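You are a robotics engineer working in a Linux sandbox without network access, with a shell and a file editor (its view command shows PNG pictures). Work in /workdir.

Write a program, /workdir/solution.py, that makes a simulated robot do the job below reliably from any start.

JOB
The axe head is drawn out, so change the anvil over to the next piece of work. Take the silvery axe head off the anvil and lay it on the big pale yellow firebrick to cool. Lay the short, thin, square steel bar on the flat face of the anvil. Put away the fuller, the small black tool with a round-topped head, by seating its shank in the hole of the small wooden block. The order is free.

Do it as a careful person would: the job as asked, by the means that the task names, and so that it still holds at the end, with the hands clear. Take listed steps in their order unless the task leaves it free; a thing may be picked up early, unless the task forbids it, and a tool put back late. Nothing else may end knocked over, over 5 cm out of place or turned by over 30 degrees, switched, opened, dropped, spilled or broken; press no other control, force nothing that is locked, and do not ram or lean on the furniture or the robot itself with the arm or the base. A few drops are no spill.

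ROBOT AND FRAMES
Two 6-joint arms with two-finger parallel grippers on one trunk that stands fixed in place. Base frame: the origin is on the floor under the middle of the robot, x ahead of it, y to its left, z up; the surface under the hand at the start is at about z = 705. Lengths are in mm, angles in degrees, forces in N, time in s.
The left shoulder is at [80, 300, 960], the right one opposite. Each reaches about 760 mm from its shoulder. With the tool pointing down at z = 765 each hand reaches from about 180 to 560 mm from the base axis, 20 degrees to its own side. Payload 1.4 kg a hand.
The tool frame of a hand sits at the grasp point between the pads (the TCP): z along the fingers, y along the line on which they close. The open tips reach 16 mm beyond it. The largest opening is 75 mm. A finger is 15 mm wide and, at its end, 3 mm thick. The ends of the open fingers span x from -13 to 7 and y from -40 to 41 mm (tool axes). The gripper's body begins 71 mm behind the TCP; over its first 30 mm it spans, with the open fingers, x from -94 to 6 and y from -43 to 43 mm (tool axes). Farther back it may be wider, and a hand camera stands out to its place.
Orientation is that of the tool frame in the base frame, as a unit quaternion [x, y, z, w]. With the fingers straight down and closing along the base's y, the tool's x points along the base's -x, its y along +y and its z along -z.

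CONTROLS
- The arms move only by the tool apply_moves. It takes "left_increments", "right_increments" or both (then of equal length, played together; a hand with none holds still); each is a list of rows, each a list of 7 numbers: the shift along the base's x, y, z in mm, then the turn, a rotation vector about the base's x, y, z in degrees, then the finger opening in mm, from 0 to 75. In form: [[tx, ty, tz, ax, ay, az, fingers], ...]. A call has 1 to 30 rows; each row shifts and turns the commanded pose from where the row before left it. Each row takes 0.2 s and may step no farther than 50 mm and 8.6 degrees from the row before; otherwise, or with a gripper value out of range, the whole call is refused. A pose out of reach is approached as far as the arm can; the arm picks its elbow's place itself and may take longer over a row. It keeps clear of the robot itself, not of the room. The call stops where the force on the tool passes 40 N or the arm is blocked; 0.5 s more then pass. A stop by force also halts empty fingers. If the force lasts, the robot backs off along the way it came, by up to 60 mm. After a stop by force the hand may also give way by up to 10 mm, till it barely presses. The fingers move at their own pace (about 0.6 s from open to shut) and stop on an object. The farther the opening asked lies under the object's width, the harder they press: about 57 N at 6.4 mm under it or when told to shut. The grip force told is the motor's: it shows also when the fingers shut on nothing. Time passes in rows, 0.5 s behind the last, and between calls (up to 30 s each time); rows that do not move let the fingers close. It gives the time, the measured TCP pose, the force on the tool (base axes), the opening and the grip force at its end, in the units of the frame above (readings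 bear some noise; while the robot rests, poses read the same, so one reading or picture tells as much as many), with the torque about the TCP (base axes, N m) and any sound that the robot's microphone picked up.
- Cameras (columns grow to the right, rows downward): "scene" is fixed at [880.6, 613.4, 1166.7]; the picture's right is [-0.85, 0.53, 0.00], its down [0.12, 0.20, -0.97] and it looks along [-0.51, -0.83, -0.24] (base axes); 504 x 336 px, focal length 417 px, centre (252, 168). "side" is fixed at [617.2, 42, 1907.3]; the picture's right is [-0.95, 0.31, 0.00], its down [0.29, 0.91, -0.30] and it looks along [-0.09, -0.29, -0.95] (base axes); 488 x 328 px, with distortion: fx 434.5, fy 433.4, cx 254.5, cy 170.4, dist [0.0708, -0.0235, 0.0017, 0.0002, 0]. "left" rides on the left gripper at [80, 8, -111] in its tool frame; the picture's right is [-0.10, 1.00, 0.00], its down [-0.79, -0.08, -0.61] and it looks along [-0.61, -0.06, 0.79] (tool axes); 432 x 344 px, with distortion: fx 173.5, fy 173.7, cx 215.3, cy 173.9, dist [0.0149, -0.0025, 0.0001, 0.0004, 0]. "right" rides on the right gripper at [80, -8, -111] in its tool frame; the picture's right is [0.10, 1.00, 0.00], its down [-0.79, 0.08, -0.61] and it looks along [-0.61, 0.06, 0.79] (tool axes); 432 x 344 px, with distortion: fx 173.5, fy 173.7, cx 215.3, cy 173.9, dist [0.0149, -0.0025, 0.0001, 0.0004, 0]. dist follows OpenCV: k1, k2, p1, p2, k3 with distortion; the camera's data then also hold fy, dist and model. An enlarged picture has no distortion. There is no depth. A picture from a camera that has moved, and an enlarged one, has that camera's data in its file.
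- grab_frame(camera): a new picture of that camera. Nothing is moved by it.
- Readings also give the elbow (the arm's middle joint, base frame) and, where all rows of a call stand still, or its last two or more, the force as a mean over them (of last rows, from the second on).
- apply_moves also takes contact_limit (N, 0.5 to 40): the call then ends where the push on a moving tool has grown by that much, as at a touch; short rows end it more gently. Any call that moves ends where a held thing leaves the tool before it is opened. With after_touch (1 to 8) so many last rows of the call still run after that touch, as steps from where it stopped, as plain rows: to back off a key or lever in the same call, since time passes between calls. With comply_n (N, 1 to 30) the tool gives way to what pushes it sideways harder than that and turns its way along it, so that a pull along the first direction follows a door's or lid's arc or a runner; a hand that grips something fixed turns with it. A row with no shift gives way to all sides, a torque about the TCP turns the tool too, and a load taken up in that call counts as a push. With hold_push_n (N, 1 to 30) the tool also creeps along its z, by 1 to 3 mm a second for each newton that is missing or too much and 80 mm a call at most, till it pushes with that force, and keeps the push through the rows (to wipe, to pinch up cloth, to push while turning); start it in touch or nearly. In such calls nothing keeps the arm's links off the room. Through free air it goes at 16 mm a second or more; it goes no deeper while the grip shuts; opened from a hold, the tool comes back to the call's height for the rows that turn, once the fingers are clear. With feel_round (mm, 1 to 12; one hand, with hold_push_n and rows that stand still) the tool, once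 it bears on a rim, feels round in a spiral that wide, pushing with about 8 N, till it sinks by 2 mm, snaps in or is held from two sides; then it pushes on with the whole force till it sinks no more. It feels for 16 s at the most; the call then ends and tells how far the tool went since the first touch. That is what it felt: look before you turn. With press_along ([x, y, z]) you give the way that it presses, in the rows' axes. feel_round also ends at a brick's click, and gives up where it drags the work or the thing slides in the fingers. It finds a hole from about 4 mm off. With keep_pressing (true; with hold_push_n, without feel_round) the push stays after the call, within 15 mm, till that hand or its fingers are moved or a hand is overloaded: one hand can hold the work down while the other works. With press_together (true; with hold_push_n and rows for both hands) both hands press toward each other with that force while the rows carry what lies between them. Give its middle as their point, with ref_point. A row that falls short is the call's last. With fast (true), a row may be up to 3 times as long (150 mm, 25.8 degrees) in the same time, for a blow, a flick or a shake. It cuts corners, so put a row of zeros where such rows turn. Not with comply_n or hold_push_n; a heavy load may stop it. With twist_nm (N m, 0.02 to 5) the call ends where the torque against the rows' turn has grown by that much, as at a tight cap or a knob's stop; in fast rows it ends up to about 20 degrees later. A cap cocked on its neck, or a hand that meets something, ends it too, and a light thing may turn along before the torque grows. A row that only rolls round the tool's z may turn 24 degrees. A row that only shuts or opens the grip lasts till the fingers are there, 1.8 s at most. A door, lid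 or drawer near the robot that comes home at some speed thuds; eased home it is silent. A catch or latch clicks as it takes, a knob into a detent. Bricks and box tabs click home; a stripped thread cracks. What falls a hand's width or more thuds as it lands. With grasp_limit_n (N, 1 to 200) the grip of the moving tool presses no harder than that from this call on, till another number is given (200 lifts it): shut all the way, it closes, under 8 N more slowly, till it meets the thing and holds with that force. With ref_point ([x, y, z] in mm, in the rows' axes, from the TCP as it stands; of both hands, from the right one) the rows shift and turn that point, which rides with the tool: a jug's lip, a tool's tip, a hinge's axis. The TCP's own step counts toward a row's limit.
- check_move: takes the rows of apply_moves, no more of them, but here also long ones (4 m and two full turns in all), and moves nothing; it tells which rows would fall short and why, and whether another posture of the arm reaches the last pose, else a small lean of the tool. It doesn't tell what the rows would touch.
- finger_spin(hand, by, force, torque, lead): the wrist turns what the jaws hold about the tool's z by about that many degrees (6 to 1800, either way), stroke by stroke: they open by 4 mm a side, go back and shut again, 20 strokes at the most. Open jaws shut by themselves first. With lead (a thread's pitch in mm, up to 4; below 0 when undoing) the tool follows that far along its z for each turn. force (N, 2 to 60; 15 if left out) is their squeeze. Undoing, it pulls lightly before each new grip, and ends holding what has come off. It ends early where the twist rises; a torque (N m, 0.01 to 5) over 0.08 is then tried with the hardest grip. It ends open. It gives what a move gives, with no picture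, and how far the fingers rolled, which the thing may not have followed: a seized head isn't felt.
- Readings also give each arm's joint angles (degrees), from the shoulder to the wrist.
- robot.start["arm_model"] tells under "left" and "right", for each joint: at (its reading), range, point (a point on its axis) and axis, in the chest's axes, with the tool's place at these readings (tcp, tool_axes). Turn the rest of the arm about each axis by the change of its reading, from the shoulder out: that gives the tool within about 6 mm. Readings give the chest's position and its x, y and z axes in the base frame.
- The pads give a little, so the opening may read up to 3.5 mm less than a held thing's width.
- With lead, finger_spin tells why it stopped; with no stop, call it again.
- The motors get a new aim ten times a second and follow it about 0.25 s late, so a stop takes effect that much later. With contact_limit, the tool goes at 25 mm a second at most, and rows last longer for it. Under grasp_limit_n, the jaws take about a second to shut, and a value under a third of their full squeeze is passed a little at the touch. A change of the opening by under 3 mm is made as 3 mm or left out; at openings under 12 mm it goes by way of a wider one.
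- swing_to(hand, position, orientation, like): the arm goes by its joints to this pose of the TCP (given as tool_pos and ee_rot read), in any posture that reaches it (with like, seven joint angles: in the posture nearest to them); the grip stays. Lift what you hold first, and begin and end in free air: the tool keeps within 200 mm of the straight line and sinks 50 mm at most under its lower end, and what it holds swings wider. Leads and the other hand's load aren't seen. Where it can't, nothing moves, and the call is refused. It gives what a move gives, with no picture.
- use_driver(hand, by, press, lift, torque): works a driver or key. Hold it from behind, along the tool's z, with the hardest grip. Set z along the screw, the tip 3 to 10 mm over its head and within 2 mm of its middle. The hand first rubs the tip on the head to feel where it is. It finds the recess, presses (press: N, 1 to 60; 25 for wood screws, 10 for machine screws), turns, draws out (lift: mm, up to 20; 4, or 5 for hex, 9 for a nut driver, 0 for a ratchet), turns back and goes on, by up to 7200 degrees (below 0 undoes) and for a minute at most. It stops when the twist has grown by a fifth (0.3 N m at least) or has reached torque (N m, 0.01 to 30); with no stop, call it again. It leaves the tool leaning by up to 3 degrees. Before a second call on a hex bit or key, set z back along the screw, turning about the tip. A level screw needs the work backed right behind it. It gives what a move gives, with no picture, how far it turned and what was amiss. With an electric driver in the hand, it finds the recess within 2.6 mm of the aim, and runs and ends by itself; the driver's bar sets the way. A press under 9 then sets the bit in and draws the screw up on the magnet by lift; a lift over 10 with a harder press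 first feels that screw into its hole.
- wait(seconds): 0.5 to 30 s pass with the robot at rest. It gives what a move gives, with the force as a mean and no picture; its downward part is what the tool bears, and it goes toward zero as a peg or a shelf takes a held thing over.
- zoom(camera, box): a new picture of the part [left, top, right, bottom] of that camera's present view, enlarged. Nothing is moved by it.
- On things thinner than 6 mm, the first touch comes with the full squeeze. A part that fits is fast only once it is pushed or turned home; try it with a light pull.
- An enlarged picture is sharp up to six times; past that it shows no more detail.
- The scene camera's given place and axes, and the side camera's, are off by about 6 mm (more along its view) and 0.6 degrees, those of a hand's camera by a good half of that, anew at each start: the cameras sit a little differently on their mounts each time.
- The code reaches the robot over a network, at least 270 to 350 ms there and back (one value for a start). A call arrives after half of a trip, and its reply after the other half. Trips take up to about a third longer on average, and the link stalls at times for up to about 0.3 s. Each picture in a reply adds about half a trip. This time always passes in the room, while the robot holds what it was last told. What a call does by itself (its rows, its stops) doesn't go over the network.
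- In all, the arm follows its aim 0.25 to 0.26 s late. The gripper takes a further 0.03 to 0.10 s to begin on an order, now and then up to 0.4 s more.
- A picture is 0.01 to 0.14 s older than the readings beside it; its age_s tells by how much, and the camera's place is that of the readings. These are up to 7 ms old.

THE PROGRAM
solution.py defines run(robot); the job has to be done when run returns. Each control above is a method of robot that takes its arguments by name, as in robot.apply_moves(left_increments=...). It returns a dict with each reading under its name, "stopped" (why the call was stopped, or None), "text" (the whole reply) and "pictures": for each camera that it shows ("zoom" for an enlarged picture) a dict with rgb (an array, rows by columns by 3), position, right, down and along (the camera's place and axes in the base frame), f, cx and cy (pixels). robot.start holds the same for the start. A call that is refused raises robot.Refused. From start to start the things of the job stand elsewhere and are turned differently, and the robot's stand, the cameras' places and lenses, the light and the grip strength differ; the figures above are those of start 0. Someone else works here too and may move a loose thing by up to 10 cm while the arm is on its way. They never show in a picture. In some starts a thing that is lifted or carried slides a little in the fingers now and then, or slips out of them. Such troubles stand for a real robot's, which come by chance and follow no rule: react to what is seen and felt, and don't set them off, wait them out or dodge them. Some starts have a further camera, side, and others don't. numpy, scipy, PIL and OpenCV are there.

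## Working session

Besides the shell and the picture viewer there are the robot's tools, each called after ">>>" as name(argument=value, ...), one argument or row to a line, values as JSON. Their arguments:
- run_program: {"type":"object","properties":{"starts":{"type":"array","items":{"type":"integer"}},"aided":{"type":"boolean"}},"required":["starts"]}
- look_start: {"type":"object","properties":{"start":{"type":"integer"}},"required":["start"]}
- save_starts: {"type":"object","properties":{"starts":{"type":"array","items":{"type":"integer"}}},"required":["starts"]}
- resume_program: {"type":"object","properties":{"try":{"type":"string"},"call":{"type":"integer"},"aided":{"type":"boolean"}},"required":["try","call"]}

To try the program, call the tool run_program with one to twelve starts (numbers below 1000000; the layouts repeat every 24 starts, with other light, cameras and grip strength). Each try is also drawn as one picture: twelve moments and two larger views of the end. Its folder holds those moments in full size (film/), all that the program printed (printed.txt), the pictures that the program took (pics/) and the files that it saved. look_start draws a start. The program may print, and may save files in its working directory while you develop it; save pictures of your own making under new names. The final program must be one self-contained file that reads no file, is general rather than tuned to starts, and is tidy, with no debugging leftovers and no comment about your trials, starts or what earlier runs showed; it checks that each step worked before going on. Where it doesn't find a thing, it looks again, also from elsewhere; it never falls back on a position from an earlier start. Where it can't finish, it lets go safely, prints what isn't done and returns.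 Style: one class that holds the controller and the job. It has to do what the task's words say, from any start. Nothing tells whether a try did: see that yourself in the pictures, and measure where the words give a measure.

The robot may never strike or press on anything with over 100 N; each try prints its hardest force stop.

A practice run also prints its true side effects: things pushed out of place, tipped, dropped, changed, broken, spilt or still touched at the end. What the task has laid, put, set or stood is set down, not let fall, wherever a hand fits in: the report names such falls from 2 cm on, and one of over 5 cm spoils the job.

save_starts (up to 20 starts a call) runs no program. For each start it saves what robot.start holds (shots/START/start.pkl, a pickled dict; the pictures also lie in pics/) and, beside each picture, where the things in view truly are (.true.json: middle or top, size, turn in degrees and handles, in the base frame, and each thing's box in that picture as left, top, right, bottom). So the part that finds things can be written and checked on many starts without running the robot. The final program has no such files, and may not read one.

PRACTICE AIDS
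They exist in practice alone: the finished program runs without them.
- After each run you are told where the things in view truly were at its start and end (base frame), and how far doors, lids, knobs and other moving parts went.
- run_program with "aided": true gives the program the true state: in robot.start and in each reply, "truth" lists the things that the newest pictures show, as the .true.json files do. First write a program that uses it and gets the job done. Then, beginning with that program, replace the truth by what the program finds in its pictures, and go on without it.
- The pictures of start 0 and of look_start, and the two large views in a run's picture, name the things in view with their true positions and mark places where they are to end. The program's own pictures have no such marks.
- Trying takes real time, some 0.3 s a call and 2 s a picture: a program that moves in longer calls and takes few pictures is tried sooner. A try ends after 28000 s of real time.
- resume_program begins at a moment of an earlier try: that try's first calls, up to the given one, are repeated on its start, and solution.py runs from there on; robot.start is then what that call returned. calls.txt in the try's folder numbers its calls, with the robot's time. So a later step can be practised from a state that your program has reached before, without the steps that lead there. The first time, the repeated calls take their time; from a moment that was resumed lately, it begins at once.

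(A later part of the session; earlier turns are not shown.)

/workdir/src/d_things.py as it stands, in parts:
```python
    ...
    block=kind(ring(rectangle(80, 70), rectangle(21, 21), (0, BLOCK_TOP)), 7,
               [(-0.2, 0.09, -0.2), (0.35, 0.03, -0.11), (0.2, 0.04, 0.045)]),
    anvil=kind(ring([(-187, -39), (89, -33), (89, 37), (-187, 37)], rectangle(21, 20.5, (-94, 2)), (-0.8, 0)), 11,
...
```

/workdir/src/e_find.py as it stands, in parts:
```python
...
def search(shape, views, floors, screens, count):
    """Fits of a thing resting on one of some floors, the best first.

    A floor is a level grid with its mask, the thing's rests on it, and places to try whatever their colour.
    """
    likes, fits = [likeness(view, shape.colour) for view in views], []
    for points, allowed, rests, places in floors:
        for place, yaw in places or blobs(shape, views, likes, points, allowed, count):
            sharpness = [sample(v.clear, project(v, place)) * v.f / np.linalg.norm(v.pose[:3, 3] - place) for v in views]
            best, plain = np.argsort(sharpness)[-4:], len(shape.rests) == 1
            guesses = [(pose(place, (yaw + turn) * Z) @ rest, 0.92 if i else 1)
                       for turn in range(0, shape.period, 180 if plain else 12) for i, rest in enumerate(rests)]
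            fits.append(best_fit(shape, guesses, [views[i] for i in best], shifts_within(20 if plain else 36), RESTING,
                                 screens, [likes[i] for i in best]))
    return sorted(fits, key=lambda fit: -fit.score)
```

```bash
cd /workdir && cat src/g_job.py; cat dev.py
```

```text
# ---------------------------------------------------------------- the controller and the job

class AnvilChange:
    def __init__(self, robot):
        self.robot = robot
        self.arms = [arm_from(robot.start, hand) for hand in ("right", "left")]
        self.note(robot.start)
        for arm in self.arms:
            arm.error, arm.stations, arm.survey, arm.trim = ERROR_GUESS.copy(), [], [], np.zeros(6)
            arm.pairs, arm.links = np.zeros((0, 2, 3)), np.zeros((0, 2), int)
            arm.actual, arm.aim, arm.opening, arm.load, arm.thing = corrected(arm), arm.read, 75.0, 0.0, None
            arm.picture = robot.start["pictures"][arm.name]
            arm.mount = inverse(arm.read) @ reported_camera(arm.picture)
            arm.bench, arm.parked = None, True
        self.things = {name: Record(name=name, shape=shape, frame=None, views=[], touched=False) for name, shape in KINDS.items()}
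        self.brick, self.block, self.anvil, self.axe, self.bar, self.fuller = self.things.values()
        self.unknown = None

    def others(self, thing=None):
        """The things that rest in known places, but for one."""
        return [t for t in self.things.values() if t is not thing and t.frame is not None]

    # ------------------------------------------------------------ moving

    def note(self, reply):
        for arm in self.arms:
            arm.q = np.array(reply[arm.name + "_joint angles"])[JOINTS]
            arm.read = forward(arm, arm.q)[0]
            arm.gap = reply[arm.name + "_finger_gap"]

    def joints(self, arm):
        """The joint angles as they are, for the calibrated arm."""
        return arm.q + sag(arm, arm.q, arm.load)

    def tool(self, arm):
        return forward(arm.actual, self.joints(arm))[0]

    def send(self, arm, aims, rest=1, **options):
        """Play commanded poses, one to a row, and rest; tells whether they ran to the end."""
        rows = []
        for aim in aims:
            for step in between(arm.aim, aim, 48, 8.4):
                rows.append([*(step - arm.aim)[:3, 3], *turn_between(arm.aim, step), arm.opening])
                arm.aim = step
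        rows = np.array(rows + [[0] * 6 + [arm.opening]] * rest, float).tolist()
        for first in range(0, len(rows), 30):
            reply = self.robot.apply_moves(**{arm.name + "_increments": rows[first:first + 30]}, **options)
            self.note(reply)
            if reply["stopped"] or "out of reach" in reply["text"]:
                arm.aim = arm.read
                return False
        return True

    def follow(self, arm, knots, pace, shake=False, load=None):
        """Move through joint angles at about a pace (mm a row), easing in and out.

        The commands make up for the load, which may change on the way.  A small shake that dies
        away at the end frees the joints from their friction.
        """
        knots = np.array([self.joints(arm), *knots])
        marks = np.cumsum([0, *np.linalg.norm(np.diff(knots, axis=0) * JOINT_LEVER, axis=1) + 1e-6])
        count = int(marks[-1] / pace * 1.4) + (2 if load is None else 6)
        swing = np.concatenate([np.full(count, 1.9), np.linspace(2.3, 0.3, 15), [0]]) if shake else np.zeros(count)
        share = (1 - np.cos(np.pi * np.minimum(np.arange(1, len(swing) + 1) / count, 1))) / 2
        path = np.column_stack([np.interp(share * marks[-1], marks, joint) for joint in knots.T])
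        loads = np.interp(share, (0, 1), (arm.load, arm.load if load is None else load))
        droop = JOINT_GIVE * (gravity_torques(arm, path, loads) - gravity_torques(arm, path, 0.0))
        path += arm.trim - droop - sag(arm, path, loads) + np.outer(swing * (-1) ** np.arange(len(swing)), FRICTION_LAG)
        arm.load = loads[-1]
        return self.send(arm, forward(arm, np.clip(path, *(arm.limits + [0.5, -0.5]).T))[0])

    def line(self, arm, start, goal):
        """Joint angles along a straight line of the tool, kept within the joints' limits."""
        return np.clip(backward(arm.actual, between(start, goal, 10, 3)), *(arm.limits + [1, -1]).T)

    def slide(self, arm, goal, pace=8.0, **options):
        return self.follow(arm, self.line(arm, self.tool(arm), goal), pace, **options)

    def settle(self, arm, goal, within):
        """Bring the tool to a pose in free air, trimming the commands by the readings."""
        for _ in range(4):
            if not self.slide(arm, goal, shake=True):
                return False
            arm.trim = np.clip(arm.trim + 0.8 * (backward(arm.actual, goal) - self.joints(arm)), -4, 4)
            if np.linalg.norm((self.tool(arm) - goal)[:3, 3]) < within:
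                break
        return True

    def leeway(self, arm, tools):
        """How near the hand, and what it holds, would come to anything at tool poses."""
        points = hand_points(tools, max(arm.gap, arm.opening))
        if arm.thing:
            points = np.concatenate([points, placed(tools[:, None] @ arm.held, arm.thing.shape.corners)], axis=1)
        return np.minimum(room_at(self.others(), points), clearance(self.unknown, points)).min(1)

    def travel(self, arm, goal):
        """Go to a pose by the lowest way that clears everything: up, across and down."""
        for other in self.arms:
            if other is not arm and not other.parked:
                self.park(other)
        here, arm.parked = self.tool(arm), False
        for level in BENCH_Z + np.arange(60 if self.unknown is not None else 310, 311, 25):
            up, over = (pose(max(level - p[2, 3], 0) * Z) @ p for p in (here, goal))
            rise, fall = self.line(arm, here, up), self.line(arm, over, goal)
            cruise = np.linspace(rise[-1], self.line(arm, over, over)[0], 25)
            if self.unknown is None or self.leeway(arm, forward(arm.actual, cruise)[0]).min() > 30:
                break
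        return self.follow(arm, [*rise, *cruise, *fall], 25 if arm.thing else 40)

    def perch(self, arm, heading, radius, height, lean, roll=0):
        """A pose high over the bench; heading and roll count toward the robot's middle."""
        inward = -np.sign(arm.base[1])
        place = arm.base * (X + Y) + turned(spin(Z, heading * inward), radius * X) + (BENCH_Z + height) * Z
        return hand_pose(place, heading * inward, lean, roll * inward)

    def park(self, arm):
        self.travel(arm, self.perch(arm, -15, 300, 350, 10))
        arm.parked = True

    def fingers(self, arm, opening):
        arm.opening = opening
        self.send(arm, [], rest=4)

    # ------------------------------------------------------------ looking

    def camera(self, arm, mount):
        return self.tool(arm) @ mount @ pose(arm.error[12:15], arm.error[15:])

    def look(self, arm, at=None, width=None):
        """A view from the arm at rest, enlarged to show a width around a place if one is given."""
        for _ in range(4):
            if at is None:
                reply = self.robot.grab_frame(camera=arm.name)
            else:
                wide = view_from(arm.picture, self.camera(arm, arm.mount))
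                size = np.array(wide.rgb.shape[1::-1])
                half = size / 2 * np.clip(width * wide.f / max(placed(inverse(wide.pose), at)[2], 50) / size[1], 1 / 6, 1)
                middle = np.clip(project(wide, at), half, size - half)
                reply = self.robot.zoom(camera=arm.name, box=[int(v) for v in (*(middle - half), *(middle + half))])
            picture, = reply["pictures"].values()
            if np.linalg.norm(placed(arm.read, arm.mount[:3, 3]) - picture["position"]) < 1.5:
                break
            self.note(self.robot.wait(seconds=0.6))
        mount = inverse(arm.read) @ reported_camera(picture)
        view = view_from(picture, self.camera(arm, mount))
        covered = shadow_of(view, hand_solids(arm.gap), self.tool(arm))
        view.clear = 1 - cv2.dilate(covered, np.ones((2 * int(view.f * 0.015) + 1,) * 2)).astype(np.float32)
        view.bench, view.q, view.mount = arm.bench, arm.q, mount
        return view

    def link(self, arm, view, gate):
        """Add a view to those that calibrate the arm."""
        view.rays, view.marks = find_features(view)
        view.slack = np.zeros(6)
        for index, other in enumerate(arm.stations):
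            pairs = match_features(other, view, gate)
            arm.pairs = np.concatenate([arm.pairs, pairs])
            arm.links = np.concatenate([arm.links, np.tile([index, len(arm.stations)], (len(pairs), 1))])
        arm.stations.append(view)
        return view

    def survey(self, arm):
        """Look over the bench from above, and calibrate the arm on what is seen."""
        arm.survey = []
        for stand in SURVEY:
            self.travel(arm, self.perch(arm, *stand))
            arm.survey.append(self.link(arm, self.look(arm), 0.1 if arm.bench is None else 0.02))
        calibrate(arm, (0.04, 0.02, 0.01, 0.006, 0.004, 0.003, 0.002, 0.002, 0.0015, 0.0015))
        arm.bench = bench_tone(arm.survey)
        for view in arm.survey:
            view.bench = arm.bench

    def inspect(self, place, width):
        """Enlarged views of a place from two sides, by the arm that has the better look at it."""
        arm = self.arms[int(place[1] > 230)]
        if not arm.survey:
            self.survey(arm)
        bearing = angle_about(Z, X, place - arm.base) * -np.sign(arm.base[1])
        for side in (-9, 9):
            stands = np.array([self.perch(arm, np.clip(bearing + side, -35, 70), *stand)
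                               for stand in product(range(280, 500, 25), (270, 320), range(0, 60, 5))])
            local = placed(inverse(stands @ arm.mount), place)
            costs = np.abs(local[:, 1] / np.maximum(local[:, 2], 1) + 0.35) + np.abs(np.linalg.norm(local, axis=1) - 300) / 400
            margins = joint_margins(arm, stands)[0]
            costs += 9 * ((margins.min(1) < 4) | (margins[:, 2] < 30))
            costs += 9 * (self.leeway(arm, stands) < 45)
            self.travel(arm, stands[costs.argmin()])
            view = self.link(arm, self.look(arm, place, width), 0.015)
            calibrate(arm, (0.004, 0.002, 0.0015))
            yield view

    # ------------------------------------------------------------ finding

    def floors(self, thing, near=None):
        """Where a thing may rest, around a place or anywhere in reach: level grids, their masks and its rests there."""
        points = grid(MAP_LOW, MAP_HIGH, 4.0) if near is None else grid(near - 240, near + 240, 4.0)
        allowed = self.in_reach(points + BENCH_Z * Z) & (near is None or np.linalg.norm((points - near)[..., :2], axis=-1) < 160)
        floors = [(points + (BENCH_Z + (ANVIL_TOP if thing is self.anvil else 0)) * Z, allowed, thing.shape.rests, [])]
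        for stand in (self.brick, self.anvil) if near is not None or thing is self.axe else ():
            top = placed(stand.frame, stand.shape.middle + stand.shape.size[2] / 2 * Z)
            outside = np.abs(placed(inverse(stand.frame), points) - stand.shape.middle) - stand.shape.size / 2
            floors.append((points + top[2] * Z, allowed & (outside[..., :2].max(-1) < 30), thing.shape.rests, []))
        if thing is self.axe:  # it has the anvil's colour, and its eye may hang over the edge
            places = [(placed(self.anvil.frame, (x, y, 0)), 0) for x in range(-160, 90, 55) for y in (-25, 25)]
            floors[-1] = (*floors[-1][:2], [pose(-thing.shape.middle * (X + Y))], places)
        if thing is self.axe and not thing.touched:
            floors = floors[-1:]
        return [floor for floor in floors if floor[1].any()]

    def in_reach(self, points):
        return np.min([np.linalg.norm(points - arm.base, axis=-1) for arm in self.arms], axis=0) < 760

    def recognise(self, thing, views, reach=8):
        """Fit a thing near where it is thought to be; tells whether it is there."""
        likes = [likeness(view, thing.shape.colour, thing.shape.spread) for view in views]
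        fit = nearest_fit(thing.shape, [(thing.frame, 1)], views, likes, reach, RESTING, self.others(thing))
        self.report("recognise", thing, fit, views)
        if fit.score > thing.shape.sure:
            thing.frame = fit.frame
        return fit.score > thing.shape.sure

    def guesses(self, thing):
        """Places to look for a thing: where it was, then where the surveys show something like it."""
        if thing.frame is not None:
            yield middle_of(thing)
        for arm, afresh in product(self.arms, (False, True)):
            if afresh or arm.survey:
                if afresh:
                    self.survey(arm)
                fits = search(thing.shape, arm.survey, self.floors(thing), self.others(thing), 3)
                yield from (placed(fit.frame, thing.shape.middle) for fit in fits[:2] if fit.score > 0.3)

    def find(self, thing):
        """Look closely for a loose thing; tells whether it was found."""
        for place in self.guesses(thing):
            views = list(self.inspect(place, 330))
            if thing.frame is not None and self.recognise(thing, views):
                return True
            fits = search(thing.shape, views, self.floors(thing, place), self.others(thing), 3)
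            for fit in fits[:2]: self.report("find", thing, fit, views)
            if fits and fits[0].score > thing.shape.sure:
                thing.frame = fits[0].frame
                return True
        thing.frame = None
        return False

    def find_stands(self):
        """Survey till the brick, the block and the anvil are found, and map the bench."""
        stands = (self.brick, self.block, self.anvil)
        for arm in self.arms * 2:
            self.survey(arm)
            for thing in self.things.values():
                if thing.frame is None and (thing in stands or all(t.frame is not None for t in stands)):
                    fits = search(thing.shape, arm.survey, self.floors(thing), self.others(), 3)
                    for fit in fits[:1]: self.report("survey", thing, fit, arm.survey)
                    if fits and fits[0].score > (0.48 if thing in stands else 0.3):
                        thing.frame = fits[0].frame
            if all(t.frame is not None for t in stands):
                self.unknown = carve([view for arm in self.arms for view in arm.survey], self.others())
                return True
        return False

    # ------------------------------------------------------------ planning

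    def goals(self, thing):
        """The poses in which a thing may be let go for good, and what each costs."""
        if thing is self.axe:
            top = self.brick.frame @ pose(self.brick.shape.size[2] * Z)
            goals = [(top @ spin(Z, yaw + end) @ pose(along * X) @ rest, abs(yaw) / 15 + abs(along) / 25)
                     for end, yaw, along, rest in product((0, 180), range(-20, 21, 10), (-24, -12, 0, 12, 24), thing.shape.rests)]
        elif thing is self.bar:
            goals = [(self.anvil.frame @ pose(across * Y + (6 + 38 * np.tan(np.radians(abs(tilt)))) * Z, yaw * Z) @ spin(Y, tilt),
                      (tilt / 7) ** 2 / 2 + abs(across) / 12)
                     for yaw, tilt, across in product(range(0, 360, 10), range(-15, 16, 3), (-10, 0, 10))]
        else:
            goals = [(self.block.frame @ pose((BLOCK_TOP - SHANK + short) * Z, yaw * Z), short / 8)
                     for yaw, short in product(range(0, 360, 90), (0, 4, 8, 12))]
        return map(np.array, zip(*goals))

    def stops(self, thing):
        """Poses on free spots of the bench where a thing may be laid down for a new grip, and their costs."""
        points = grid(MAP_LOW, MAP_HIGH, MAP_STEP, BENCH_Z)
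        free = (room_at(self.others(thing), points + 10 * Z) > 8) & (self.unknown < BENCH_Z + 12)
        room = np.minimum(ndimage.distance_transform_edt(free) * MAP_STEP, 80 + thing.shape.size[0] / 2)
        spots = [points.reshape(-1, 3)[np.argmax(4 * room - np.linalg.norm(points - [x, y, BENCH_Z], axis=-1))]
                 for x, y in ((400, 0), (380, -150))]
        rests = thing.shape.rests[:4]
        stops = [(pose(spot, yaw * Z) @ rest @ spin(Z, flip), 2.0 * (thing is self.fuller and i == 0))
                 for spot, yaw, (i, rest), flip in product(spots, range(0, 360, 30), enumerate(rests), (0, 180))]
        return map(np.array, zip(*stops))

    def plan(self, thing):
        """The arm and grasp of the cheapest way to a goal, and where that grasp may let go."""
        shape, known = thing.shape, self.others(thing)
        frames, values = self.goals(thing)
        final = len(frames)

        def costs_at(poses):
            return np.array([awkwardness(arm, poses[..., None, :, :] @ shape.grasps, shape.opening, known, self.unknown)
                             for arm in self.arms])

        effort = REGRASP + shape.costs + np.array([[0 if arm.survey else 2] for arm in self.arms])
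        picks, puts = costs_at(thing.frame), costs_at(frames)
        totals = picks + effort + (puts + values[:, None]).min(1)
        if totals.min() > 2 * REGRASP + 2:
            stops, extras = self.stops(thing)
            frames, values = np.concatenate([frames, stops]), np.concatenate([values, np.full(len(stops), np.inf)])
            puts = np.concatenate([puts, costs_at(stops)], axis=1)
            for _ in range(3):
                onward = effort + (puts + values[:, None]).min(1)
                values[final:] = extras + (puts[:, final:] + onward[:, None]).min((0, 2))
            totals = picks + effort + (puts + values[:, None]).min(1)
        if np.isinf(totals.min()):
            return None
        hand, grasp = np.unravel_index(totals.argmin(), totals.shape)
        return Record(arm=self.arms[hand], grasp=shape.grasps[grasp], width=shape.widths[grasp], cost=totals.min(),
                      frames=frames, values=values, final=final)

    # ------------------------------------------------------------ handling

    def holds(self, arm):
        return abs(arm.gap - arm.width) < 0.3 * arm.width + 2

    def let_go(self, arm):
        """Open the fingers and draw them back."""
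        arm.thing, arm.load = None, 0.0
        self.slide(arm, self.tool(arm))
        self.fingers(arm, arm.wide)
        self.slide(arm, pose(8 * Z) @ self.tool(arm) @ pose(-STAND_OFF * Z), 10)

    def pick(self, thing, step):
        """Grasp and lift a thing, after a close look at it; tells whether it is in the hand."""
        arm, planned = step.arm, thing.frame
        if not arm.survey:
            self.survey(arm)
        arm.opening, arm.wide, arm.width = thing.shape.opening, thing.shape.opening, step.width
        stand_off = step.grasp @ pose(-STAND_OFF * Z)
        if not (self.travel(arm, planned @ stand_off) and self.settle(arm, planned @ stand_off, 4)):
            return False
        if not self.recognise(thing, [self.look(arm, middle_of(thing), thing.shape.size.max() + 70)], 16):
            return False
        grasp = thing.frame @ step.grasp
        on_floor = thing is self.bar
        self.slide(arm, grasp @ pose(-20 * Z))
        self.slide(arm, pose(-4 * on_floor * Z) @ grasp, shake=True)
        self.report("grasp", thing, Record(frame=self.tool(arm) @ inverse(step.grasp), score=0), [])
        arm.held = inverse(self.tool(arm)) @ thing.frame
        arm.held[1, 3], arm.held[:3, :3] = inverse(step.grasp)[1, 3], step.grasp[:3, :3].T
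        self.fingers(arm, 0)
        if self.holds(arm):
            arm.thing, thing.frame = thing, None
            self.slide(arm, self.tool(arm), load=thing.shape.kg)
            self.slide(arm, pose(LIFT * Z) @ self.tool(arm), 6)
        return self.keeps(arm, thing)

    def keeps(self, arm, thing):
        """Whether a thing is still in the hand; if not, the hand opens and the thing is thought to lie below it."""
        if arm.thing is None or not self.holds(arm):
            if thing.frame is None:
                thing.frame = self.tool(arm) @ arm.held
                drops = np.arange(0, 500, 10)[:, None] * Z
                thing.frame[:3, 3] -= drops[np.argmax(room_at(self.others(thing), middle_of(thing) - drops) < 15)]
            self.let_go(arm)
        return arm.thing is not None

    def refit_held(self, arm, view):
        """Measure how the thing sits in the fingers."""
        shape, in_hand = arm.thing.shape, Record(**vars(view))
        in_hand.pose = inverse(self.tool(arm)) @ view.pose
        likes = [likeness(view, shape.colour, shape.spread)]
        fits = [polish(shape, spin(Y, turn) @ arm.held, [in_hand], likes, IN_HAND, ()) for turn in (0, -10, 10, -22, 22)]
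        fit = max(fits, key=lambda fit: fit.score)
        self.report("held", arm.thing, Record(frame=self.tool(arm) @ fit.frame, score=fit.score, change=inverse(arm.held) @ fit.frame), [view])
        if fit.score > shape.sure:
            arm.held = fit.frame

    def put(self, thing, step):
        """Carry the held thing to the best of the planned poses and let it go there."""
        arm = step.arm
        self.refit_held(arm, self.look(arm, 0 * X + placed(self.tool(arm) @ arm.held, thing.shape.middle), thing.shape.size.max() + 60))
        costs = step.values + awkwardness(arm, step.frames @ inverse(arm.held), thing.shape.opening,
                                          self.others(), self.unknown)
        choice = costs.argmin()
        goal, seating = step.frames[choice], thing is self.fuller and choice < step.final
        self.report("goal", thing, Record(frame=goal, score=costs[choice]), [])
        hover = pose((SHANK + 14 if seating else 25) * Z) @ goal
        self.travel(arm, hover @ inverse(arm.held))
        if self.holds(arm):
            self.settle(arm, hover @ inverse(arm.held), 3)
        if not self.keeps(arm, thing):
            return False
        if seating:
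            goal = self.seat(arm, goal)
        else:
            self.slide(arm, goal @ inverse(arm.held), 4)
        self.report("down", thing, Record(frame=self.tool(arm) @ arm.held, score=0), [])
        self.slide(arm, pose(-6 * Z) @ goal @ inverse(arm.held), 3, load=0.0)
        thing.frame = self.tool(arm) @ arm.held
        self.report("laid", thing, Record(frame=thing.frame, score=0), [])
        self.let_go(arm)
        return False

    def seat(self, arm, goal):
        """Line the shank up with the hole by sight and lower it in; gives the seated pose."""
        on_block = inverse(self.block.frame) @ goal
        mouth = spin(Z, angle_about(Z, X, on_block[:3, 0]))
        for attempt in range(4):
            for _ in range(4):
                view = self.look(arm, placed(self.block.frame, (BLOCK_TOP + 10) * Z), 130)
                self.refit_held(arm, view)
                self.fuller.frame = self.tool(arm) @ arm.held
                self.recognise(self.block, [view])
                miss, self.fuller.frame = placed(inverse(self.block.frame), self.fuller.frame[:3, 3]), None
                self.say("   miss", miss)
                if np.hypot(*miss[:2]) < 0.8 and miss[2] < BLOCK_TOP + 12:
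                    break
                self.settle(arm, self.block.frame @ pose((BLOCK_TOP + 7) * Z) @ mouth @ inverse(arm.held), 0.8)
            self.slide(arm, self.block.frame @ pose((BLOCK_TOP - 14) * Z) @ mouth @ inverse(arm.held), 2, shake=True)
            depth = placed(inverse(self.block.frame), (self.tool(arm) @ arm.held)[:3, 3])
            self.say("   depth", depth)
            if depth[2] < BLOCK_TOP - 7:
                break
            self.slide(arm, pose(10 * Z) @ self.tool(arm), 4)
        goal = self.block.frame @ on_block
        self.slide(arm, goal @ inverse(arm.held), 4, shake=True)
        return goal

    # ------------------------------------------------------------ the job

    def in_place(self, thing):
        if thing is self.fuller:
            seat = placed(inverse(self.block.frame), thing.frame[:3, 3]) - (BLOCK_TOP - SHANK) * Z
            return np.abs(seat).max() < 9 and thing.frame[2, 2] > 0.98
        stand, leeway = (self.brick, (45, 25)) if thing is self.axe else (self.anvil, (55, 22))
        local = placed(inverse(stand.frame), middle_of(thing))
        return (np.abs(local[:2]) < leeway).all() and 0 < local[2] - stand.shape.corners[:, 2].max() < 25

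    def shift(self, thing):
        """Bring a thing to its place; tells whether it is seen there."""
        for _ in range(8):
            if not self.find(thing):
                return False
            if self.in_place(thing):
                return True
            step = self.plan(thing)
            if step is None:
                return False
            self.report("plan " + step.arm.name, thing, Record(frame=thing.frame @ step.grasp, score=step.cost), [])
            if self.pick(thing, step):
                self.put(thing, step)
        return False

    def run(self):
        if self.find_stands():
            for thing in (self.axe, self.bar, self.fuller):
                print(thing.name, self.shift(thing))
        for arm in self.arms:
            if not arm.parked:
                self.park(arm)


# ---- development tail
import pickle, time, copy
np.set_printoptions(precision=1, suppress=True, linewidth=200)
NAMES=dict(brick='yellow firebrick',block='hole in the wooden block',anvil='anvil face',bar='short square bar',fuller='bottom fuller',axe='axe head forging')
class Spy:
    def __init__(s, robot):
        s.r = robot; s.start = robot.start; s.Refused = robot.Refused; s.calls = []; s.t=0; s.truth = {t['name']: t for t in robot.start.get('truth', [])}; s.notes=[]
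    def __getattr__(s, name):
        def call(**k):
            r = getattr(s.r, name)(**k)
            for t in r.get('truth', []): s.truth[t['name']] = t
            s.t=r.get('time_s',s.t)
            s.calls.append((name, k, {a: b for a, b in r.items() if a not in ('truth','pictures')}))
            if r.get('stopped') or 'out of reach' in r.get('text',''): m=f"   STOP {len(s.calls)} {r['stopped'] or r['text'][:150]}"; print(m); s.notes.append(m)
            return r
        return call
class Dev(AnvilChange):
    log=[]; lines=[]
    def report(s,what,thing,fit,views):
        F=fit.frame; t=s.robot.truth.get(NAMES[thing.name]); c=placed(F,thing.shape.middle)
        m=f"{len(s.robot.calls):3d} t{s.robot.t:4.0f} {what:10s} {thing.name:6s} {c} yaw {np.degrees(np.arctan2(F[1,0],F[0,0])):.0f} tilt {np.degrees(np.arccos(np.clip(F[2,2],-1,1))):.0f} s {fit.score:.2f}"
        if t and views and 'centre' in t: m+=f"  err {c-t['centre']} true yaw {t['yaw']:.0f} tilt {t['tilt']}"
        if hasattr(fit,'change'): m+=f" ch {fit.change[:3,3]} {turn_between(np.eye(4),fit.change)}"
        if what=='laid' or what=='grasp': m+=f" gaps {[a.gap for a in s.arms]}"
        s.lines+=s.robot.notes; s.robot.notes.clear(); s.lines.append(m); s.log.append((what,thing.name,F.copy(),fit.score,list(views),dict(s.robot.truth),len(s.robot.calls),{k:copy.copy(t.frame) for k,t in s.things.items()}))
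    def say(s,*a): s.lines.append(' '.join(map(str,a)))
    def dump(s):
        for e in s.log:
            for v in e[4]:
                for k in ('tone','marks','soft'): vars(v).pop(k,None)
                v.clear=np.uint8(v.clear)
        for a in s.arms: a.stations=a.survey=a.thing=None
        pickle.dump(dict(log=s.log,calls=s.robot.calls,arms=s.arms,unknown=s.unknown),open('log.pkl','wb')); open('lines.txt','w').write('\n'.join(s.lines+s.robot.notes)+'\n')
def run(robot):
    job=Dev(Spy(robot)); t=time.process_time()
    try: job.run()
    finally: job.say('errors',[a.error[[3,4,5,12,13,14]] for a in job.arms],'trim',job.arms[0].trim); job.dump(); print('calls',len(job.robot.calls),'cpu',round(time.process_time()-t))
```

```bash
cd /workdir && for f in ld.py data.py lv.py d4.py d5.py p1.py mk.sh; do echo "#### $f"; cat $f; done; ls runs
```

```text
#### ld.py
import pickle,sys,time,glob
for f in sorted(glob.glob('src/[a-f]_*.py')): exec(compile(open(f).read(),f,'exec'))
np.set_printoptions(precision=2,suppress=True,linewidth=190)
from mont import montage
def draw(v,items,box=None,mag=2,flip=True):
    im=cv2.resize(v.rgb[...,::-1],None,fx=mag,fy=mag,interpolation=cv2.INTER_CUBIC); im=np.uint8(255*(im/255.)**0.7); P=[]
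    for sh,F in items:
        e=outline(sh,F,v,()); P.append(e.pixels)
        for p,r,rim in zip(e.pixels,e.runs,e.rim):
            a=((p-r*.3+.5)*mag-.5)*8; b=((p+r*.3+.5)*mag-.5)*8
            cv2.line(im,tuple(np.int32(a).tolist()),tuple(np.int32(b).tolist()),(0,255,0) if rim else (0,200,255),1,cv2.LINE_AA,3)
    if box and len(P[0]):
        c=(P[0].min(0)+P[0].max(0))/2*mag; h=(P[0].max(0)-P[0].min(0)).max()*mag*box/2
        M=np.array([[1,0,h-c[0]],[0,1,h-c[1]]])*(200/h); im=cv2.warpAffine(im,M,(400,400),flags=cv2.INTER_LINEAR)
    return im[::-1,::-1].copy() if flip else im
def describe(F): return f'{F[:3,3]} yaw {np.degrees(np.arctan2(F[1,0],F[0,0])):.1f} tilt {np.degrees(np.arccos(np.clip(F[2,2],-1,1))):.1f}'
def scatter(x,y,c,xr,yr,size=(800,400),step=(50,5)):
    im=np.full((size[1],size[0],3),255,np.uint8); u=lambda x:int((x-xr[0])/(xr[1]-xr[0])*size[0]); w=lambda y:int((yr[1]-y)/(yr[1]-yr[0])*size[1])
    for g in np.arange(np.ceil(xr[0]/step[0])*step[0],xr[1],step[0]): cv2.line(im,(u(g),0),(u(g),size[1]),(220,220,220)); cv2.putText(im,f'{g:g}',(u(g),size[1]-4),0,.4,(0,0,0))
    for g in np.arange(np.ceil(yr[0]/step[1])*step[1],yr[1],step[1]): cv2.line(im,(0,w(g)),(size[0],w(g)),(220,220,220)); cv2.putText(im,f'{g:g}',(0,w(g)),0,.4,(0,0,0))
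    c=np.asarray(c,float); col=cv2.applyColorMap(np.uint8(255*(c-c.min())/(np.ptp(c)+1e-9))[:,None],cv2.COLORMAP_JET)[:,0]
    for a,b,k in zip(x,y,col): cv2.circle(im,(u(a),w(b)),2,k.tolist(),-1)
    return im
def ortho(v,F,xs,ys,z,res,g=20):
    gx,gy=np.meshgrid(np.arange(*xs,res),np.arange(ys[1],ys[0],-res)); P=placed(F,np.stack([gx,gy,np.full_like(gx,z)],-1))
    im=sample(v.rgb,project(v,P))[...,::-1].copy(); im=np.uint8(255*(im/255.)**0.8)
    for x in range(-400,401,g):
        for y in range(-400,401,g): cv2.circle(im,(int((x-xs[0])/res),int((ys[1]-y)/res)),1,(0,255,0),-1)
        if xs[0]<x<xs[1] and x%(2*g)==0: u=int((x-xs[0])/res); cv2.putText(im,str(x),(u-10,12),0,0.4,(0,255,255),1)
        if ys[0]<x<ys[1] and x%(2*g)==0: w=int((ys[1]-x)/res); cv2.putText(im,str(x),(2,w+4),0,0.4,(0,255,255),1)
    return im
#### data.py
exec(open('ld.py').read())
def load(run):
    arms=pickle.load(open(f'runs/{run}/arms.pkl','rb'))
    for a in arms:
        a.views=[v for s in a.stations for v in s.views]
        for v in a.views: v.tone=np.log(v.rgb.astype(np.float32)+12); v.soft=cv2.GaussianBlur(v.tone,(0,0),.5+v.f/600); v.clear=v.clear.astype(np.float32)
    return arms
def true_frames(T):
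    F={}
    def c(n): t=T[n]; return np.array(t.get('centre',t.get('top'))),t['yaw']
    for k,n,f in (('brick','yellow firebrick',lambda p,y:pose(p-[0,0,32],[0,0,y])),('block','hole in the wooden block',lambda p,y:pose(p-[0,0,9],[0,0,y])),
        ('anvil','anvil face',lambda p,y:pose(p,[0,0,y])),('bar','short square bar',lambda p,y:pose(p,[0,0,y])),
        ('fuller','bottom fuller',lambda p,y:pose(p-[0,0,35],[0,0,y+90])),('axe','axe head forging',lambda p,y:pose(p,[0,0,y+180])@pose([10,11,-6]))):
        if n in T: F[k]=f(*c(n))
    return F
RUNS=[f'009_start{i}' for i in (1,2,6,13,14,15,16,17)]
#### lv.py
exec(open('ld.py').read())
def loadlog(run):
    d=pickle.load(open(f'runs/{run}/log.pkl','rb')); out=[]
    for what,name,F,score,views,truth,call,frames in d['log']:
        for v in views:
            if not hasattr(v,'tone'): v.tone=np.log(v.rgb.astype(np.float32)+12); v.soft=cv2.GaussianBlur(v.tone,(0,0),.5+v.f/600); v.clear=v.clear.astype(np.float32)
        things={k:Record(name=k,shape=KINDS[k],frame=f) for k,f in frames.items() if f is not None}
        out.append(Record(what=what,name=name,frame=F,score=score,views=views,truth=truth,call=call,things=things,others=[t for k,t in things.items() if k!=name]))
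    return out,d
def pic(e,i=-1,box=None,F=None):
    im=draw(e.views[i],[(KINDS[e.name],e.frame if F is None else F)],box); im=cv2.resize(im,(432,344) if box is None else (344,344),interpolation=cv2.INTER_AREA)
    cv2.putText(im,f'{e.call} {e.what} {e.name} {e.score:.2f}',(4,16),0,.5,(0,255,255),1); return im
if __name__=='__main__':
    ims=[]
    for a in sys.argv[1:]:
        if '_' in a: log,_=loadlog(a); continue
        c,*n=a.split(':'); e=[e for e in log if e.call==int(c) and e.views and (not n or n[0] in (e.name,e.what))][0]
        ims+=[pic(e,i) for i in range(len(e.views))][-2:]
    montage(ims,4,'pics/a.png')
#### d4.py
__name__='x'; exec(open('p1.py').read()); exec(open('lv.py').read())
def yaw(F): return np.degrees(np.arctan2(F[1,0],F[0,0]))
def tilt(F): return np.degrees(np.arccos(F[2,2].clip(-1,1)))
def line(k,rs,c,n=3):
    s=f' | {k}'; seen=[]
    for r in rs:
        e=placed(r.frame,KINDS[k].middle)-c
        if any(np.linalg.norm(e-x)<6 for x in seen) or len(seen)>=n: continue
        seen.append(e); s+=f' {np.round(e).astype(int).tolist()} y{yaw(r.frame):.0f} t{tilt(r.frame):.0f} *{r.score:.2f};'.replace(', ',',')
    return s
mode=sys.argv[1]
for run in RUNS if mode in 'ab' else ():
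    j=job_for(run); R,L=load(run); F={k:t.frame for k,t in j.things.items()}; V=j.arms[0].survey; out=run[4:]; t0=time.time()
    for v in R.views: v.bench=V[0].bench
    for t in j.things.values(): t.frame=None
    for k,t in j.things.items():
        c=placed(F[k],t.shape.middle)
        if mode=='a' or not t.shape.grips: rs=search(t.shape,V,j.floors(t),j.others(t),3)
        else: rs=search(t.shape,[v for v in R.views if v.tag==dict(axe='anvil').get(k,k)],j.floors(t,c),j.others(t),4)
        t.frame=rs[0].frame if not t.shape.grips else F[k]
        if t.shape.grips: out+=line(k,rs,c,2)
        elif mode=='a': out+=f' {k} {rs[0].score:.2f}/{rs[1].score if len(rs)>1 else 0:.2f}'
    print(out,f'{time.time()-t0:.0f}s')
for a in sys.argv[2:]:
    if '_' in a: log,_=loadlog(a); j=job_for(RUNS[0]); continue
    e=[e for e in log if e.call==int(a) and e.views][0]; t=j.things[e.name]; t0=time.time()
    for k,x in j.things.items(): x.frame=e.things[k].frame if k in e.things and not x.shape.grips else None
    c=np.array(e.truth[dict(bar='short square bar',fuller='bottom fuller',axe='axe head forging')[e.name]]['centre'])
    print(a,line(e.name,search(t.shape,e.views,j.floors(t,placed(e.frame,t.shape.middle)),j.others(t),4),c),f'{time.time()-t0:.0f}s')
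#### d5.py
__name__='x'; exec(open('p1.py').read()); exec(open('lv.py').read())
ims=[];C=[]
for run in RUNS:
    j=job_for(run); V=j.arms[0].survey; t=j.block; F=t.frame; rs=search(t.shape,V,j.floors(t),[],3)
    print(run,[(r.frame[:3,3].round().tolist(),round(float(angle_about(Z,X,r.frame[:3,0]))),round(r.score,2)) for r in rs])
    v=V[1]; im=draw(v,[(t.shape,rs[0].frame)],2,mag=4); v2=Record(**vars(v)); v2.rgb=np.uint8(likeness(v,t.shape.colour)*255)[...,None].repeat(3,2); ims+=[im,draw(v2,[(t.shape,rs[0].frame)],2,mag=4)]
log,_=loadlog('011_start13'); e=[e for e in log if e.call==145][0]; F=[e for e in log if e.call==135][0].frame; sh=KINDS['fuller']
r=best_fit(sh,[(F,1)],e.views,shifts_within(16),RESTING); print(r.score,describe(r.frame))
v=e.views[0]; v2=Record(**vars(v)); v2.rgb=np.uint8(likeness(v,sh.colour)*255)[...,None].repeat(3,2); ims+=[draw(v,[(sh,r.frame)],2),draw(v2,[(sh,r.frame)],2)]
montage(ims,6,'pics/a.png',size=(260,260))
#### p1.py
# offline planner check
exec(open('data.py').read()); exec(open('src/g_job.py').read())
class J(AnvilChange):
    def report(s,*a): pass
def lean(T): return f'{T[:3,3].round()} lean {np.degrees(np.arccos(-T[2,2])):.0f} head {np.degrees(np.arctan2(T[1,2],T[0,2])):.0f}'
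def job_for(run):
    R,L=load(run); F=true_frames(R.views[-1].truth); F['fuller']=true_frames(R.views[0].truth)['fuller']; V=[v for v in R.views if v.tag=='survey']
    b=bench_tone(V)
    for v in V: v.bench=b
    st=pickle.load(open(f'shots/{run[9:]}/start.pkl','rb')); j=J(Record(start=st))
    for k,t in j.things.items(): t.frame=F[k]
    j.unknown=carve(V,j.others()); j.arms[0].survey=V
    return j
def show(j,t):
    t0=time.time(); s=j.plan(t)
    if s is None: print(t.name,'NO PLAN'); return None,None
    a=s.arm; c=s.values+awkwardness(a,s.frames@s.grasp,t.shape.opening,j.others(t),j.unknown); i=c.argmin()
    print(f'{t.name} {a.name} cost {s.cost:.1f} w{s.width} pick {lean(t.frame@s.grasp)} q{backward(a,t.frame@s.grasp).round()} -> {"GOAL" if i<s.final else "stop"} {lean(s.frames[i]@s.grasp)} q{backward(a,s.frames[i]@s.grasp).round()} tilt {np.degrees(np.arccos(s.frames[i][2,2].clip(-1,1))):.0f} {time.time()-t0:.1f}s')
    t.frame=s.frames[i]; return s,i<s.final
if __name__=='__main__':
  for run in RUNS[:5]:
    j=job_for(run); print(run,j.brick.frame[:3,3])
    for t in (j.axe,j.bar,j.fuller): show(j,t)
#### mk.sh
cat src/[a-g]_*.py dev.py $1 > solution.py; python -m py_compile solution.py; date +%T
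004_start0
005_start1
005_start5
006_start0
006_start1
006_start10
006_start11
006_start12
006_start2
006_start3
006_start4
006_start6
006_start7
006_start8
006_start9
007_start0
008_start1
008_start2
009_start1
009_start13
009_start14
009_start15
009_start16
009_start17
009_start2
009_start6
010_start1
010_start14
011_start13
011_start2
```

View /workdir/start0/pics/000_side.png

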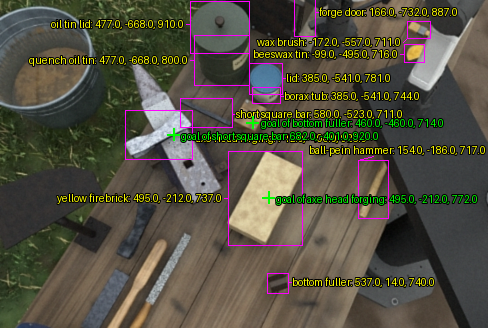

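View /workdir/start0/pics/000_scene.png

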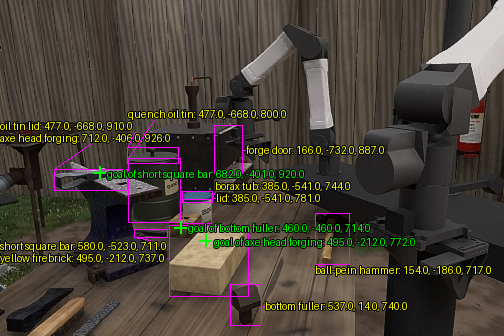

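```bash
cd /workdir && python - <<'E'
import re
p='src/e_find.py'; s=open(p).read()
s=s.replace("""            best, plain = np.argsort(sharpness)[-4:], len(shape.rests) == 1
""","""            best, plain = np.argsort(sharpness)[-4:], not places and shape.size[0] > 2 * shape.size[1]
""")
open(p,'w').write(s)
p='src/d_things.py'; s=open(p).read()
s=s.replace("[(-0.2, 0.09, -0.2), (0.35, 0.03, -0.11), (0.2, 0.04, 0.045)]","[(-0.45, 0.1, -0.2), (0.35, 0.03, -0.1), (0.2, 0.05, 0.06)]")
open(p,'w').write(s)
E
python d4.py a; python d5.py
```

```text
start1 brick 0.64/0.20 block 0.50/0.14 anvil 0.64/0.36 | axe [-1,0,1] y12 t0 *0.69; [-1,-11,2] y22 t0 *0.42; | bar [-3,-1,2] y134 t0 *0.39; [-511,1155,-1] y90 t0 *0.29; | fuller [-2,2,0] y178 t0 *0.50; [-401,-166,-11] y-157 t122 *0.19; 15s
start2 brick 0.65/0.18 block 0.51/0.18 anvil 0.60/0.32 | axe [2,4,-5] y12 t0 *0.58; [-58,117,-8] y-92 t0 *0.45; | bar [-5,4,0] y135 t0 *0.36; [-304,-146,1] y130 t0 *0.35; | fuller [-5,2,-2] y-180 t0 *0.60; [-138,-340,-19] y-7 t71 *0.27; 17s
start6 brick 0.68/0.20 block 0.60/0.47 anvil 0.64/0.36 | axe [0,4,-2] y12 t0 *0.64; [-58,118,-6] y-93 t0 *0.51; | bar [-2,2,0] y135 t0 *0.36; [-25,795,0] y123 t0 *0.30; | fuller [-6,3,0] y-0 t0 *0.60; [-322,-746,0] y84 t0 *0.34; 14s
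start13 brick 0.66/0.16 block 0.49/0.23 anvil 0.70/0.34 | axe [0,-1,-5] y11 t0 *0.64; [-54,115,-10] y-93 t0 *0.57; | bar [-2,-1,-5] y134 t0 *0.38; [-471,398,0] y90 t0 *0.23; | fuller [2,2,-5] y178 t0 *0.56; [-179,-703,-15] y-39 t73 *0.25; 15s
start14 brick 0.70/0.20 block 0.54/0.18 anvil 0.70/0.34 | axe [-2,-2,1] y11 t0 *0.64; [-56,113,-4] y-93 t0 *0.49; | bar [-5,-1,2] y134 t0 *0.42; [-11,789,1] y124 t0 *0.32; | fuller [2,1,0] y-1 t0 *0.65; [-179,-707,-16] y-124 t71 *0.26; 14s
start15 brick 0.72/0.22 block 0.63/0.48 anvil 0.68/0.38 | axe [1,3,-5] y12 t0 *0.58; [-60,103,-7] y98 t0 *0.42; | bar [-3,1,-4] y135 t0 *0.35; [-101,1294,-1] y90 t0 *0.26; | fuller [-5,2,-2] y0 t0 *0.59; [-135,-351,-13] y136 t122 *0.26; 21s
start16 brick 0.56/0.21 block 0.50/0.48 anvil 0.58/0.33 | axe [-3,3,-2] y12 t0 *0.65; [-61,117,-5] y-93 t0 *0.54; | bar [-351,-185,0] y79 t0 *0.40; [-3,1,-2] y135 t0 *0.31; | fuller [-4,5,-2] y177 t0 *0.51; [-397,-158,-12] y-65 t121 *0.19; 16s
start17 brick 0.70/0.21 block 0.49/0.25 anvil 0.69/0.40 | axe [-2,-1,4] y10 t0 *0.55; [-57,112,-1] y-93 t0 *0.42; | bar [-5,-3,4] y134 t0 *0.42; [-12,791,0] y127 t0 *0.28; | fuller [2,-1,3] y180 t0 *0.56; [-402,-167,-11] y-157 t122 *0.23; 17s
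009_start1 [([457.0, -391.0, 707.0], 45, np.float64(0.5)), ([179.0, -148.0, 705.0], 134, np.float64(0.14)), ([474.0, -623.0, 705.0], -160, np.float64(0.12))]
009_start2 [([459.0, -459.0, 701.0], -134, np.float64(0.51)), ([227.0, -128.0, 705.0], -111, np.float64(0.18)), ([803.0, -125.0, 705.0], 153, np.float64(0.16))]
009_start6 [([458.0, -389.0, 705.0], 46, np.float64(0.47)), ([422.0, -185.0, 707.0], 135, np.float64(0.17)), ([175.0, -147.0, 705.0], 46, np.float64(0.16))]
009_start13 [([458.0, -389.0, 701.0], 45, np.float64(0.49)), ([445.0, 716.0, 706.0], 42, np.float64(0.23)), ([218.0, -116.0, 705.0], 135, np.float64(0.17))]
009_start14 [([492.0, -425.0, 707.0], -135, np.float64(0.54)), ([268.0, -85.0, 705.0], 146, np.float64(0.18)), ([227.0, -129.0, 705.0], -168, np.float64(0.16))]
009_start15 [([456.0, -389.0, 703.0], -135, np.float64(0.48)), ([428.0, 738.0, 705.0], -138, np.float64(0.27)), ([446.0, -211.0, 707.0], 135, np.float64(0.19))]
009_start16 [([457.0, -388.0, 705.0], -134, np.float64(0.48)), ([447.0, -212.0, 711.0], 134, np.float64(0.17)), ([201.0, -82.0, 705.0], 165, np.float64(0.14))]
009_start17 [([456.0, -390.0, 712.0], -135, np.float64(0.49)), ([452.0, 709.0, 706.0], 133, np.float64(0.25)), ([202.0, -79.0, 705.0], 145, np.float64(0.19))]
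0.612840908818558 [362.98 -88.79 720.62] yaw -149.8 tilt 89.4
```

View /workdir/pics/a.png

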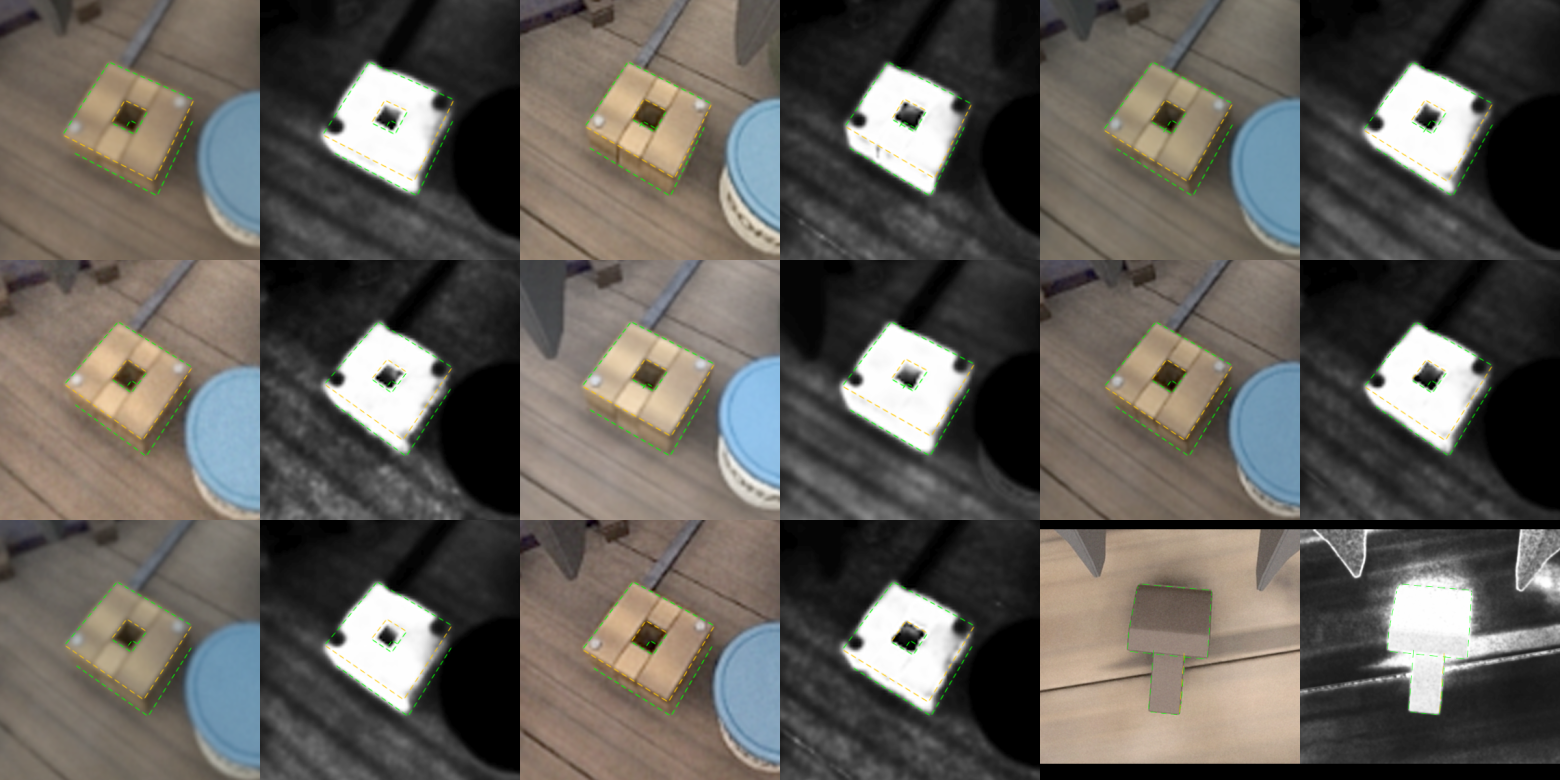

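```bash
cd /workdir && cat runs/011_start13/lines.txt | tail -32; tail -3 runs/011_start2/lines.txt
```

```text
198 t 623 held       fuller [ 473.3 -408.9  788.5] yaw 45 tilt 1 s 0.73  err [-3.7 -1.9  1.5] true yaw -44 tilt 3 ch [-0.5  0.9 -0.4] [ 0.8  0.2 -0. ]
198 t 623 recognise  block  [ 477.6 -412.5  726.7] yaw 44 tilt 0 s 0.39
   miss [-0.7  6.3 48.4]
200 t 629 held       fuller [ 478.3 -414.3  791.3] yaw 44 tilt 1 s 0.78  err [-2.7 -2.3  1.3] true yaw -46 tilt 2 ch [-0.4 -1.8 -0.3] [ 0.5 -0.2  0. ]
200 t 629 recognise  block  [ 475.  -410.   726.9] yaw 45 tilt 0 s 0.37
   miss [-0.5 -5.1 51.1]
202 t 635 held       fuller [ 475.6 -410.6  790.7] yaw 45 tilt 0 s 0.78  err [-2.4 -2.6  1.7] true yaw -45 tilt 1 ch [ 0.3  0.  -0.6] [0.3 0.  0. ]
202 t 635 recognise  block  [ 475.4 -409.7  727. ] yaw 45 tilt 0 s 0.34
   miss [ 0.1 -0.6 50.4]
   depth [  5.4 -11.8  46. ]
206 t 650 held       fuller [ 478.8 -408.4  793.7] yaw 44 tilt 5 s 0.69  err [-7.2  2.6  3.7] true yaw -46 tilt 2 ch [0.2 4.9 3. ] [-2.6  0.5 -0.1]
206 t 650 recognise  block  [ 475.3 -409.9  727. ] yaw 45 tilt 0 s 0.38
   miss [ 3.5 -4.6 53.5]
211 t 671 held       fuller [ 475.7 -410.8  789.3] yaw 45 tilt 1 s 0.73  err [-5.3  0.2  3.3] true yaw -45 tilt 4 ch [-0.2 -0.8 -1. ] [1.2 0.  0. ]
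211 t 671 recognise  block  [ 472.3 -407.   726.8] yaw 45 tilt 0 s 0.39
   miss [-0.4 -4.2 49.2]
216 t 691 held       fuller [ 474.2 -408.5  789.5] yaw 45 tilt 1 s 0.78  err [-3.8 -1.5  1.5] true yaw -45 tilt 3 ch [-0.2 -2.3 -0.8] [ 1.  -0.3  0.1]
216 t 691 recognise  block  [ 481.9 -416.2  726.7] yaw 45 tilt 0 s 0.31
   miss [ 0.5 -1.6 49.3]
218 t 697 held       fuller [ 474.5 -409.2  790.2] yaw 45 tilt 1 s 0.75  err [-1.5 -3.2  1.2] true yaw -45 tilt 1 ch [ 0.9 -3.5 -1.2] [-0.6 -0.3 -0. ]
218 t 697 recognise  block  [ 475.5 -409.9  726.7] yaw 44 tilt 0 s 0.38
   miss [-0.   0.9 50.2]
   depth [  4.8 -13.4  45.5]
227 t 740 down       fuller [ 494.2 -419.9  779.7] yaw 43 tilt 5 s 0.00
228 t 744 laid       fuller [ 493.4 -420.8  770.9] yaw 43 tilt 5 s 0.00 gaps [43.9, 75.1]
235 t 764 recognise  fuller [ 492.5 -422.9  770.5] yaw 45 tilt 5 s 0.33  err [-85.5  56.1  41.5] true yaw 49 tilt 121
235 t 764 find       fuller [ 577.4 -480.7  724.2] yaw -41 tilt 122 s 0.55  err [-0.6 -1.7 -4.8] true yaw 49 tilt 121
235 t 764 find       fuller [ 581.  -393.9  741. ] yaw -82 tilt 0 s 0.35  err [ 3.  85.1 12. ] true yaw 49 tilt 121
235 t 764 plan right fuller [ 569.2 -490.2  685.3] yaw 49 tilt 173 s 18.36
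   STOP 240 stopped in row 15 (right hand): the arm was blocked (hand on something outside); the commanded pose is now the measured one
245 t 804 recognise  fuller [ 578.1 -481.4  722.2] yaw -41 tilt 121 s 0.65  err [ 0.1 -2.4 -6.8] true yaw 49 tilt 121
errors [array([-0.6,  0.9, -2.3, -4.2,  4.9, -4.8]), array([0., 0., 0., 0., 0., 0.])] trim [ 0.2  4.   3.9 -3.7  0.9 -0.6]
120 t 351 find       fuller [ 726.7 -306.8  724.5] yaw -174 tilt 71 s 0.51  err [ 306.7 -321.8   -2.5] true yaw -85 tilt 90
120 t 351 find       fuller [ 696.8 -252.   936.1] yaw -79 tilt 90 s 0.39  err [ 276.8 -267.   209.1] true yaw -85 tilt 90
errors [array([ 0.8, -2.1, -1.2,  1.8,  1.6,  1. ]), array([ 4.5, -1.4,  1.7,  0.6, -0.7, -4.5])] trim [ 0.   0.3 -0.4  0.2  0.1 -0.1]
```

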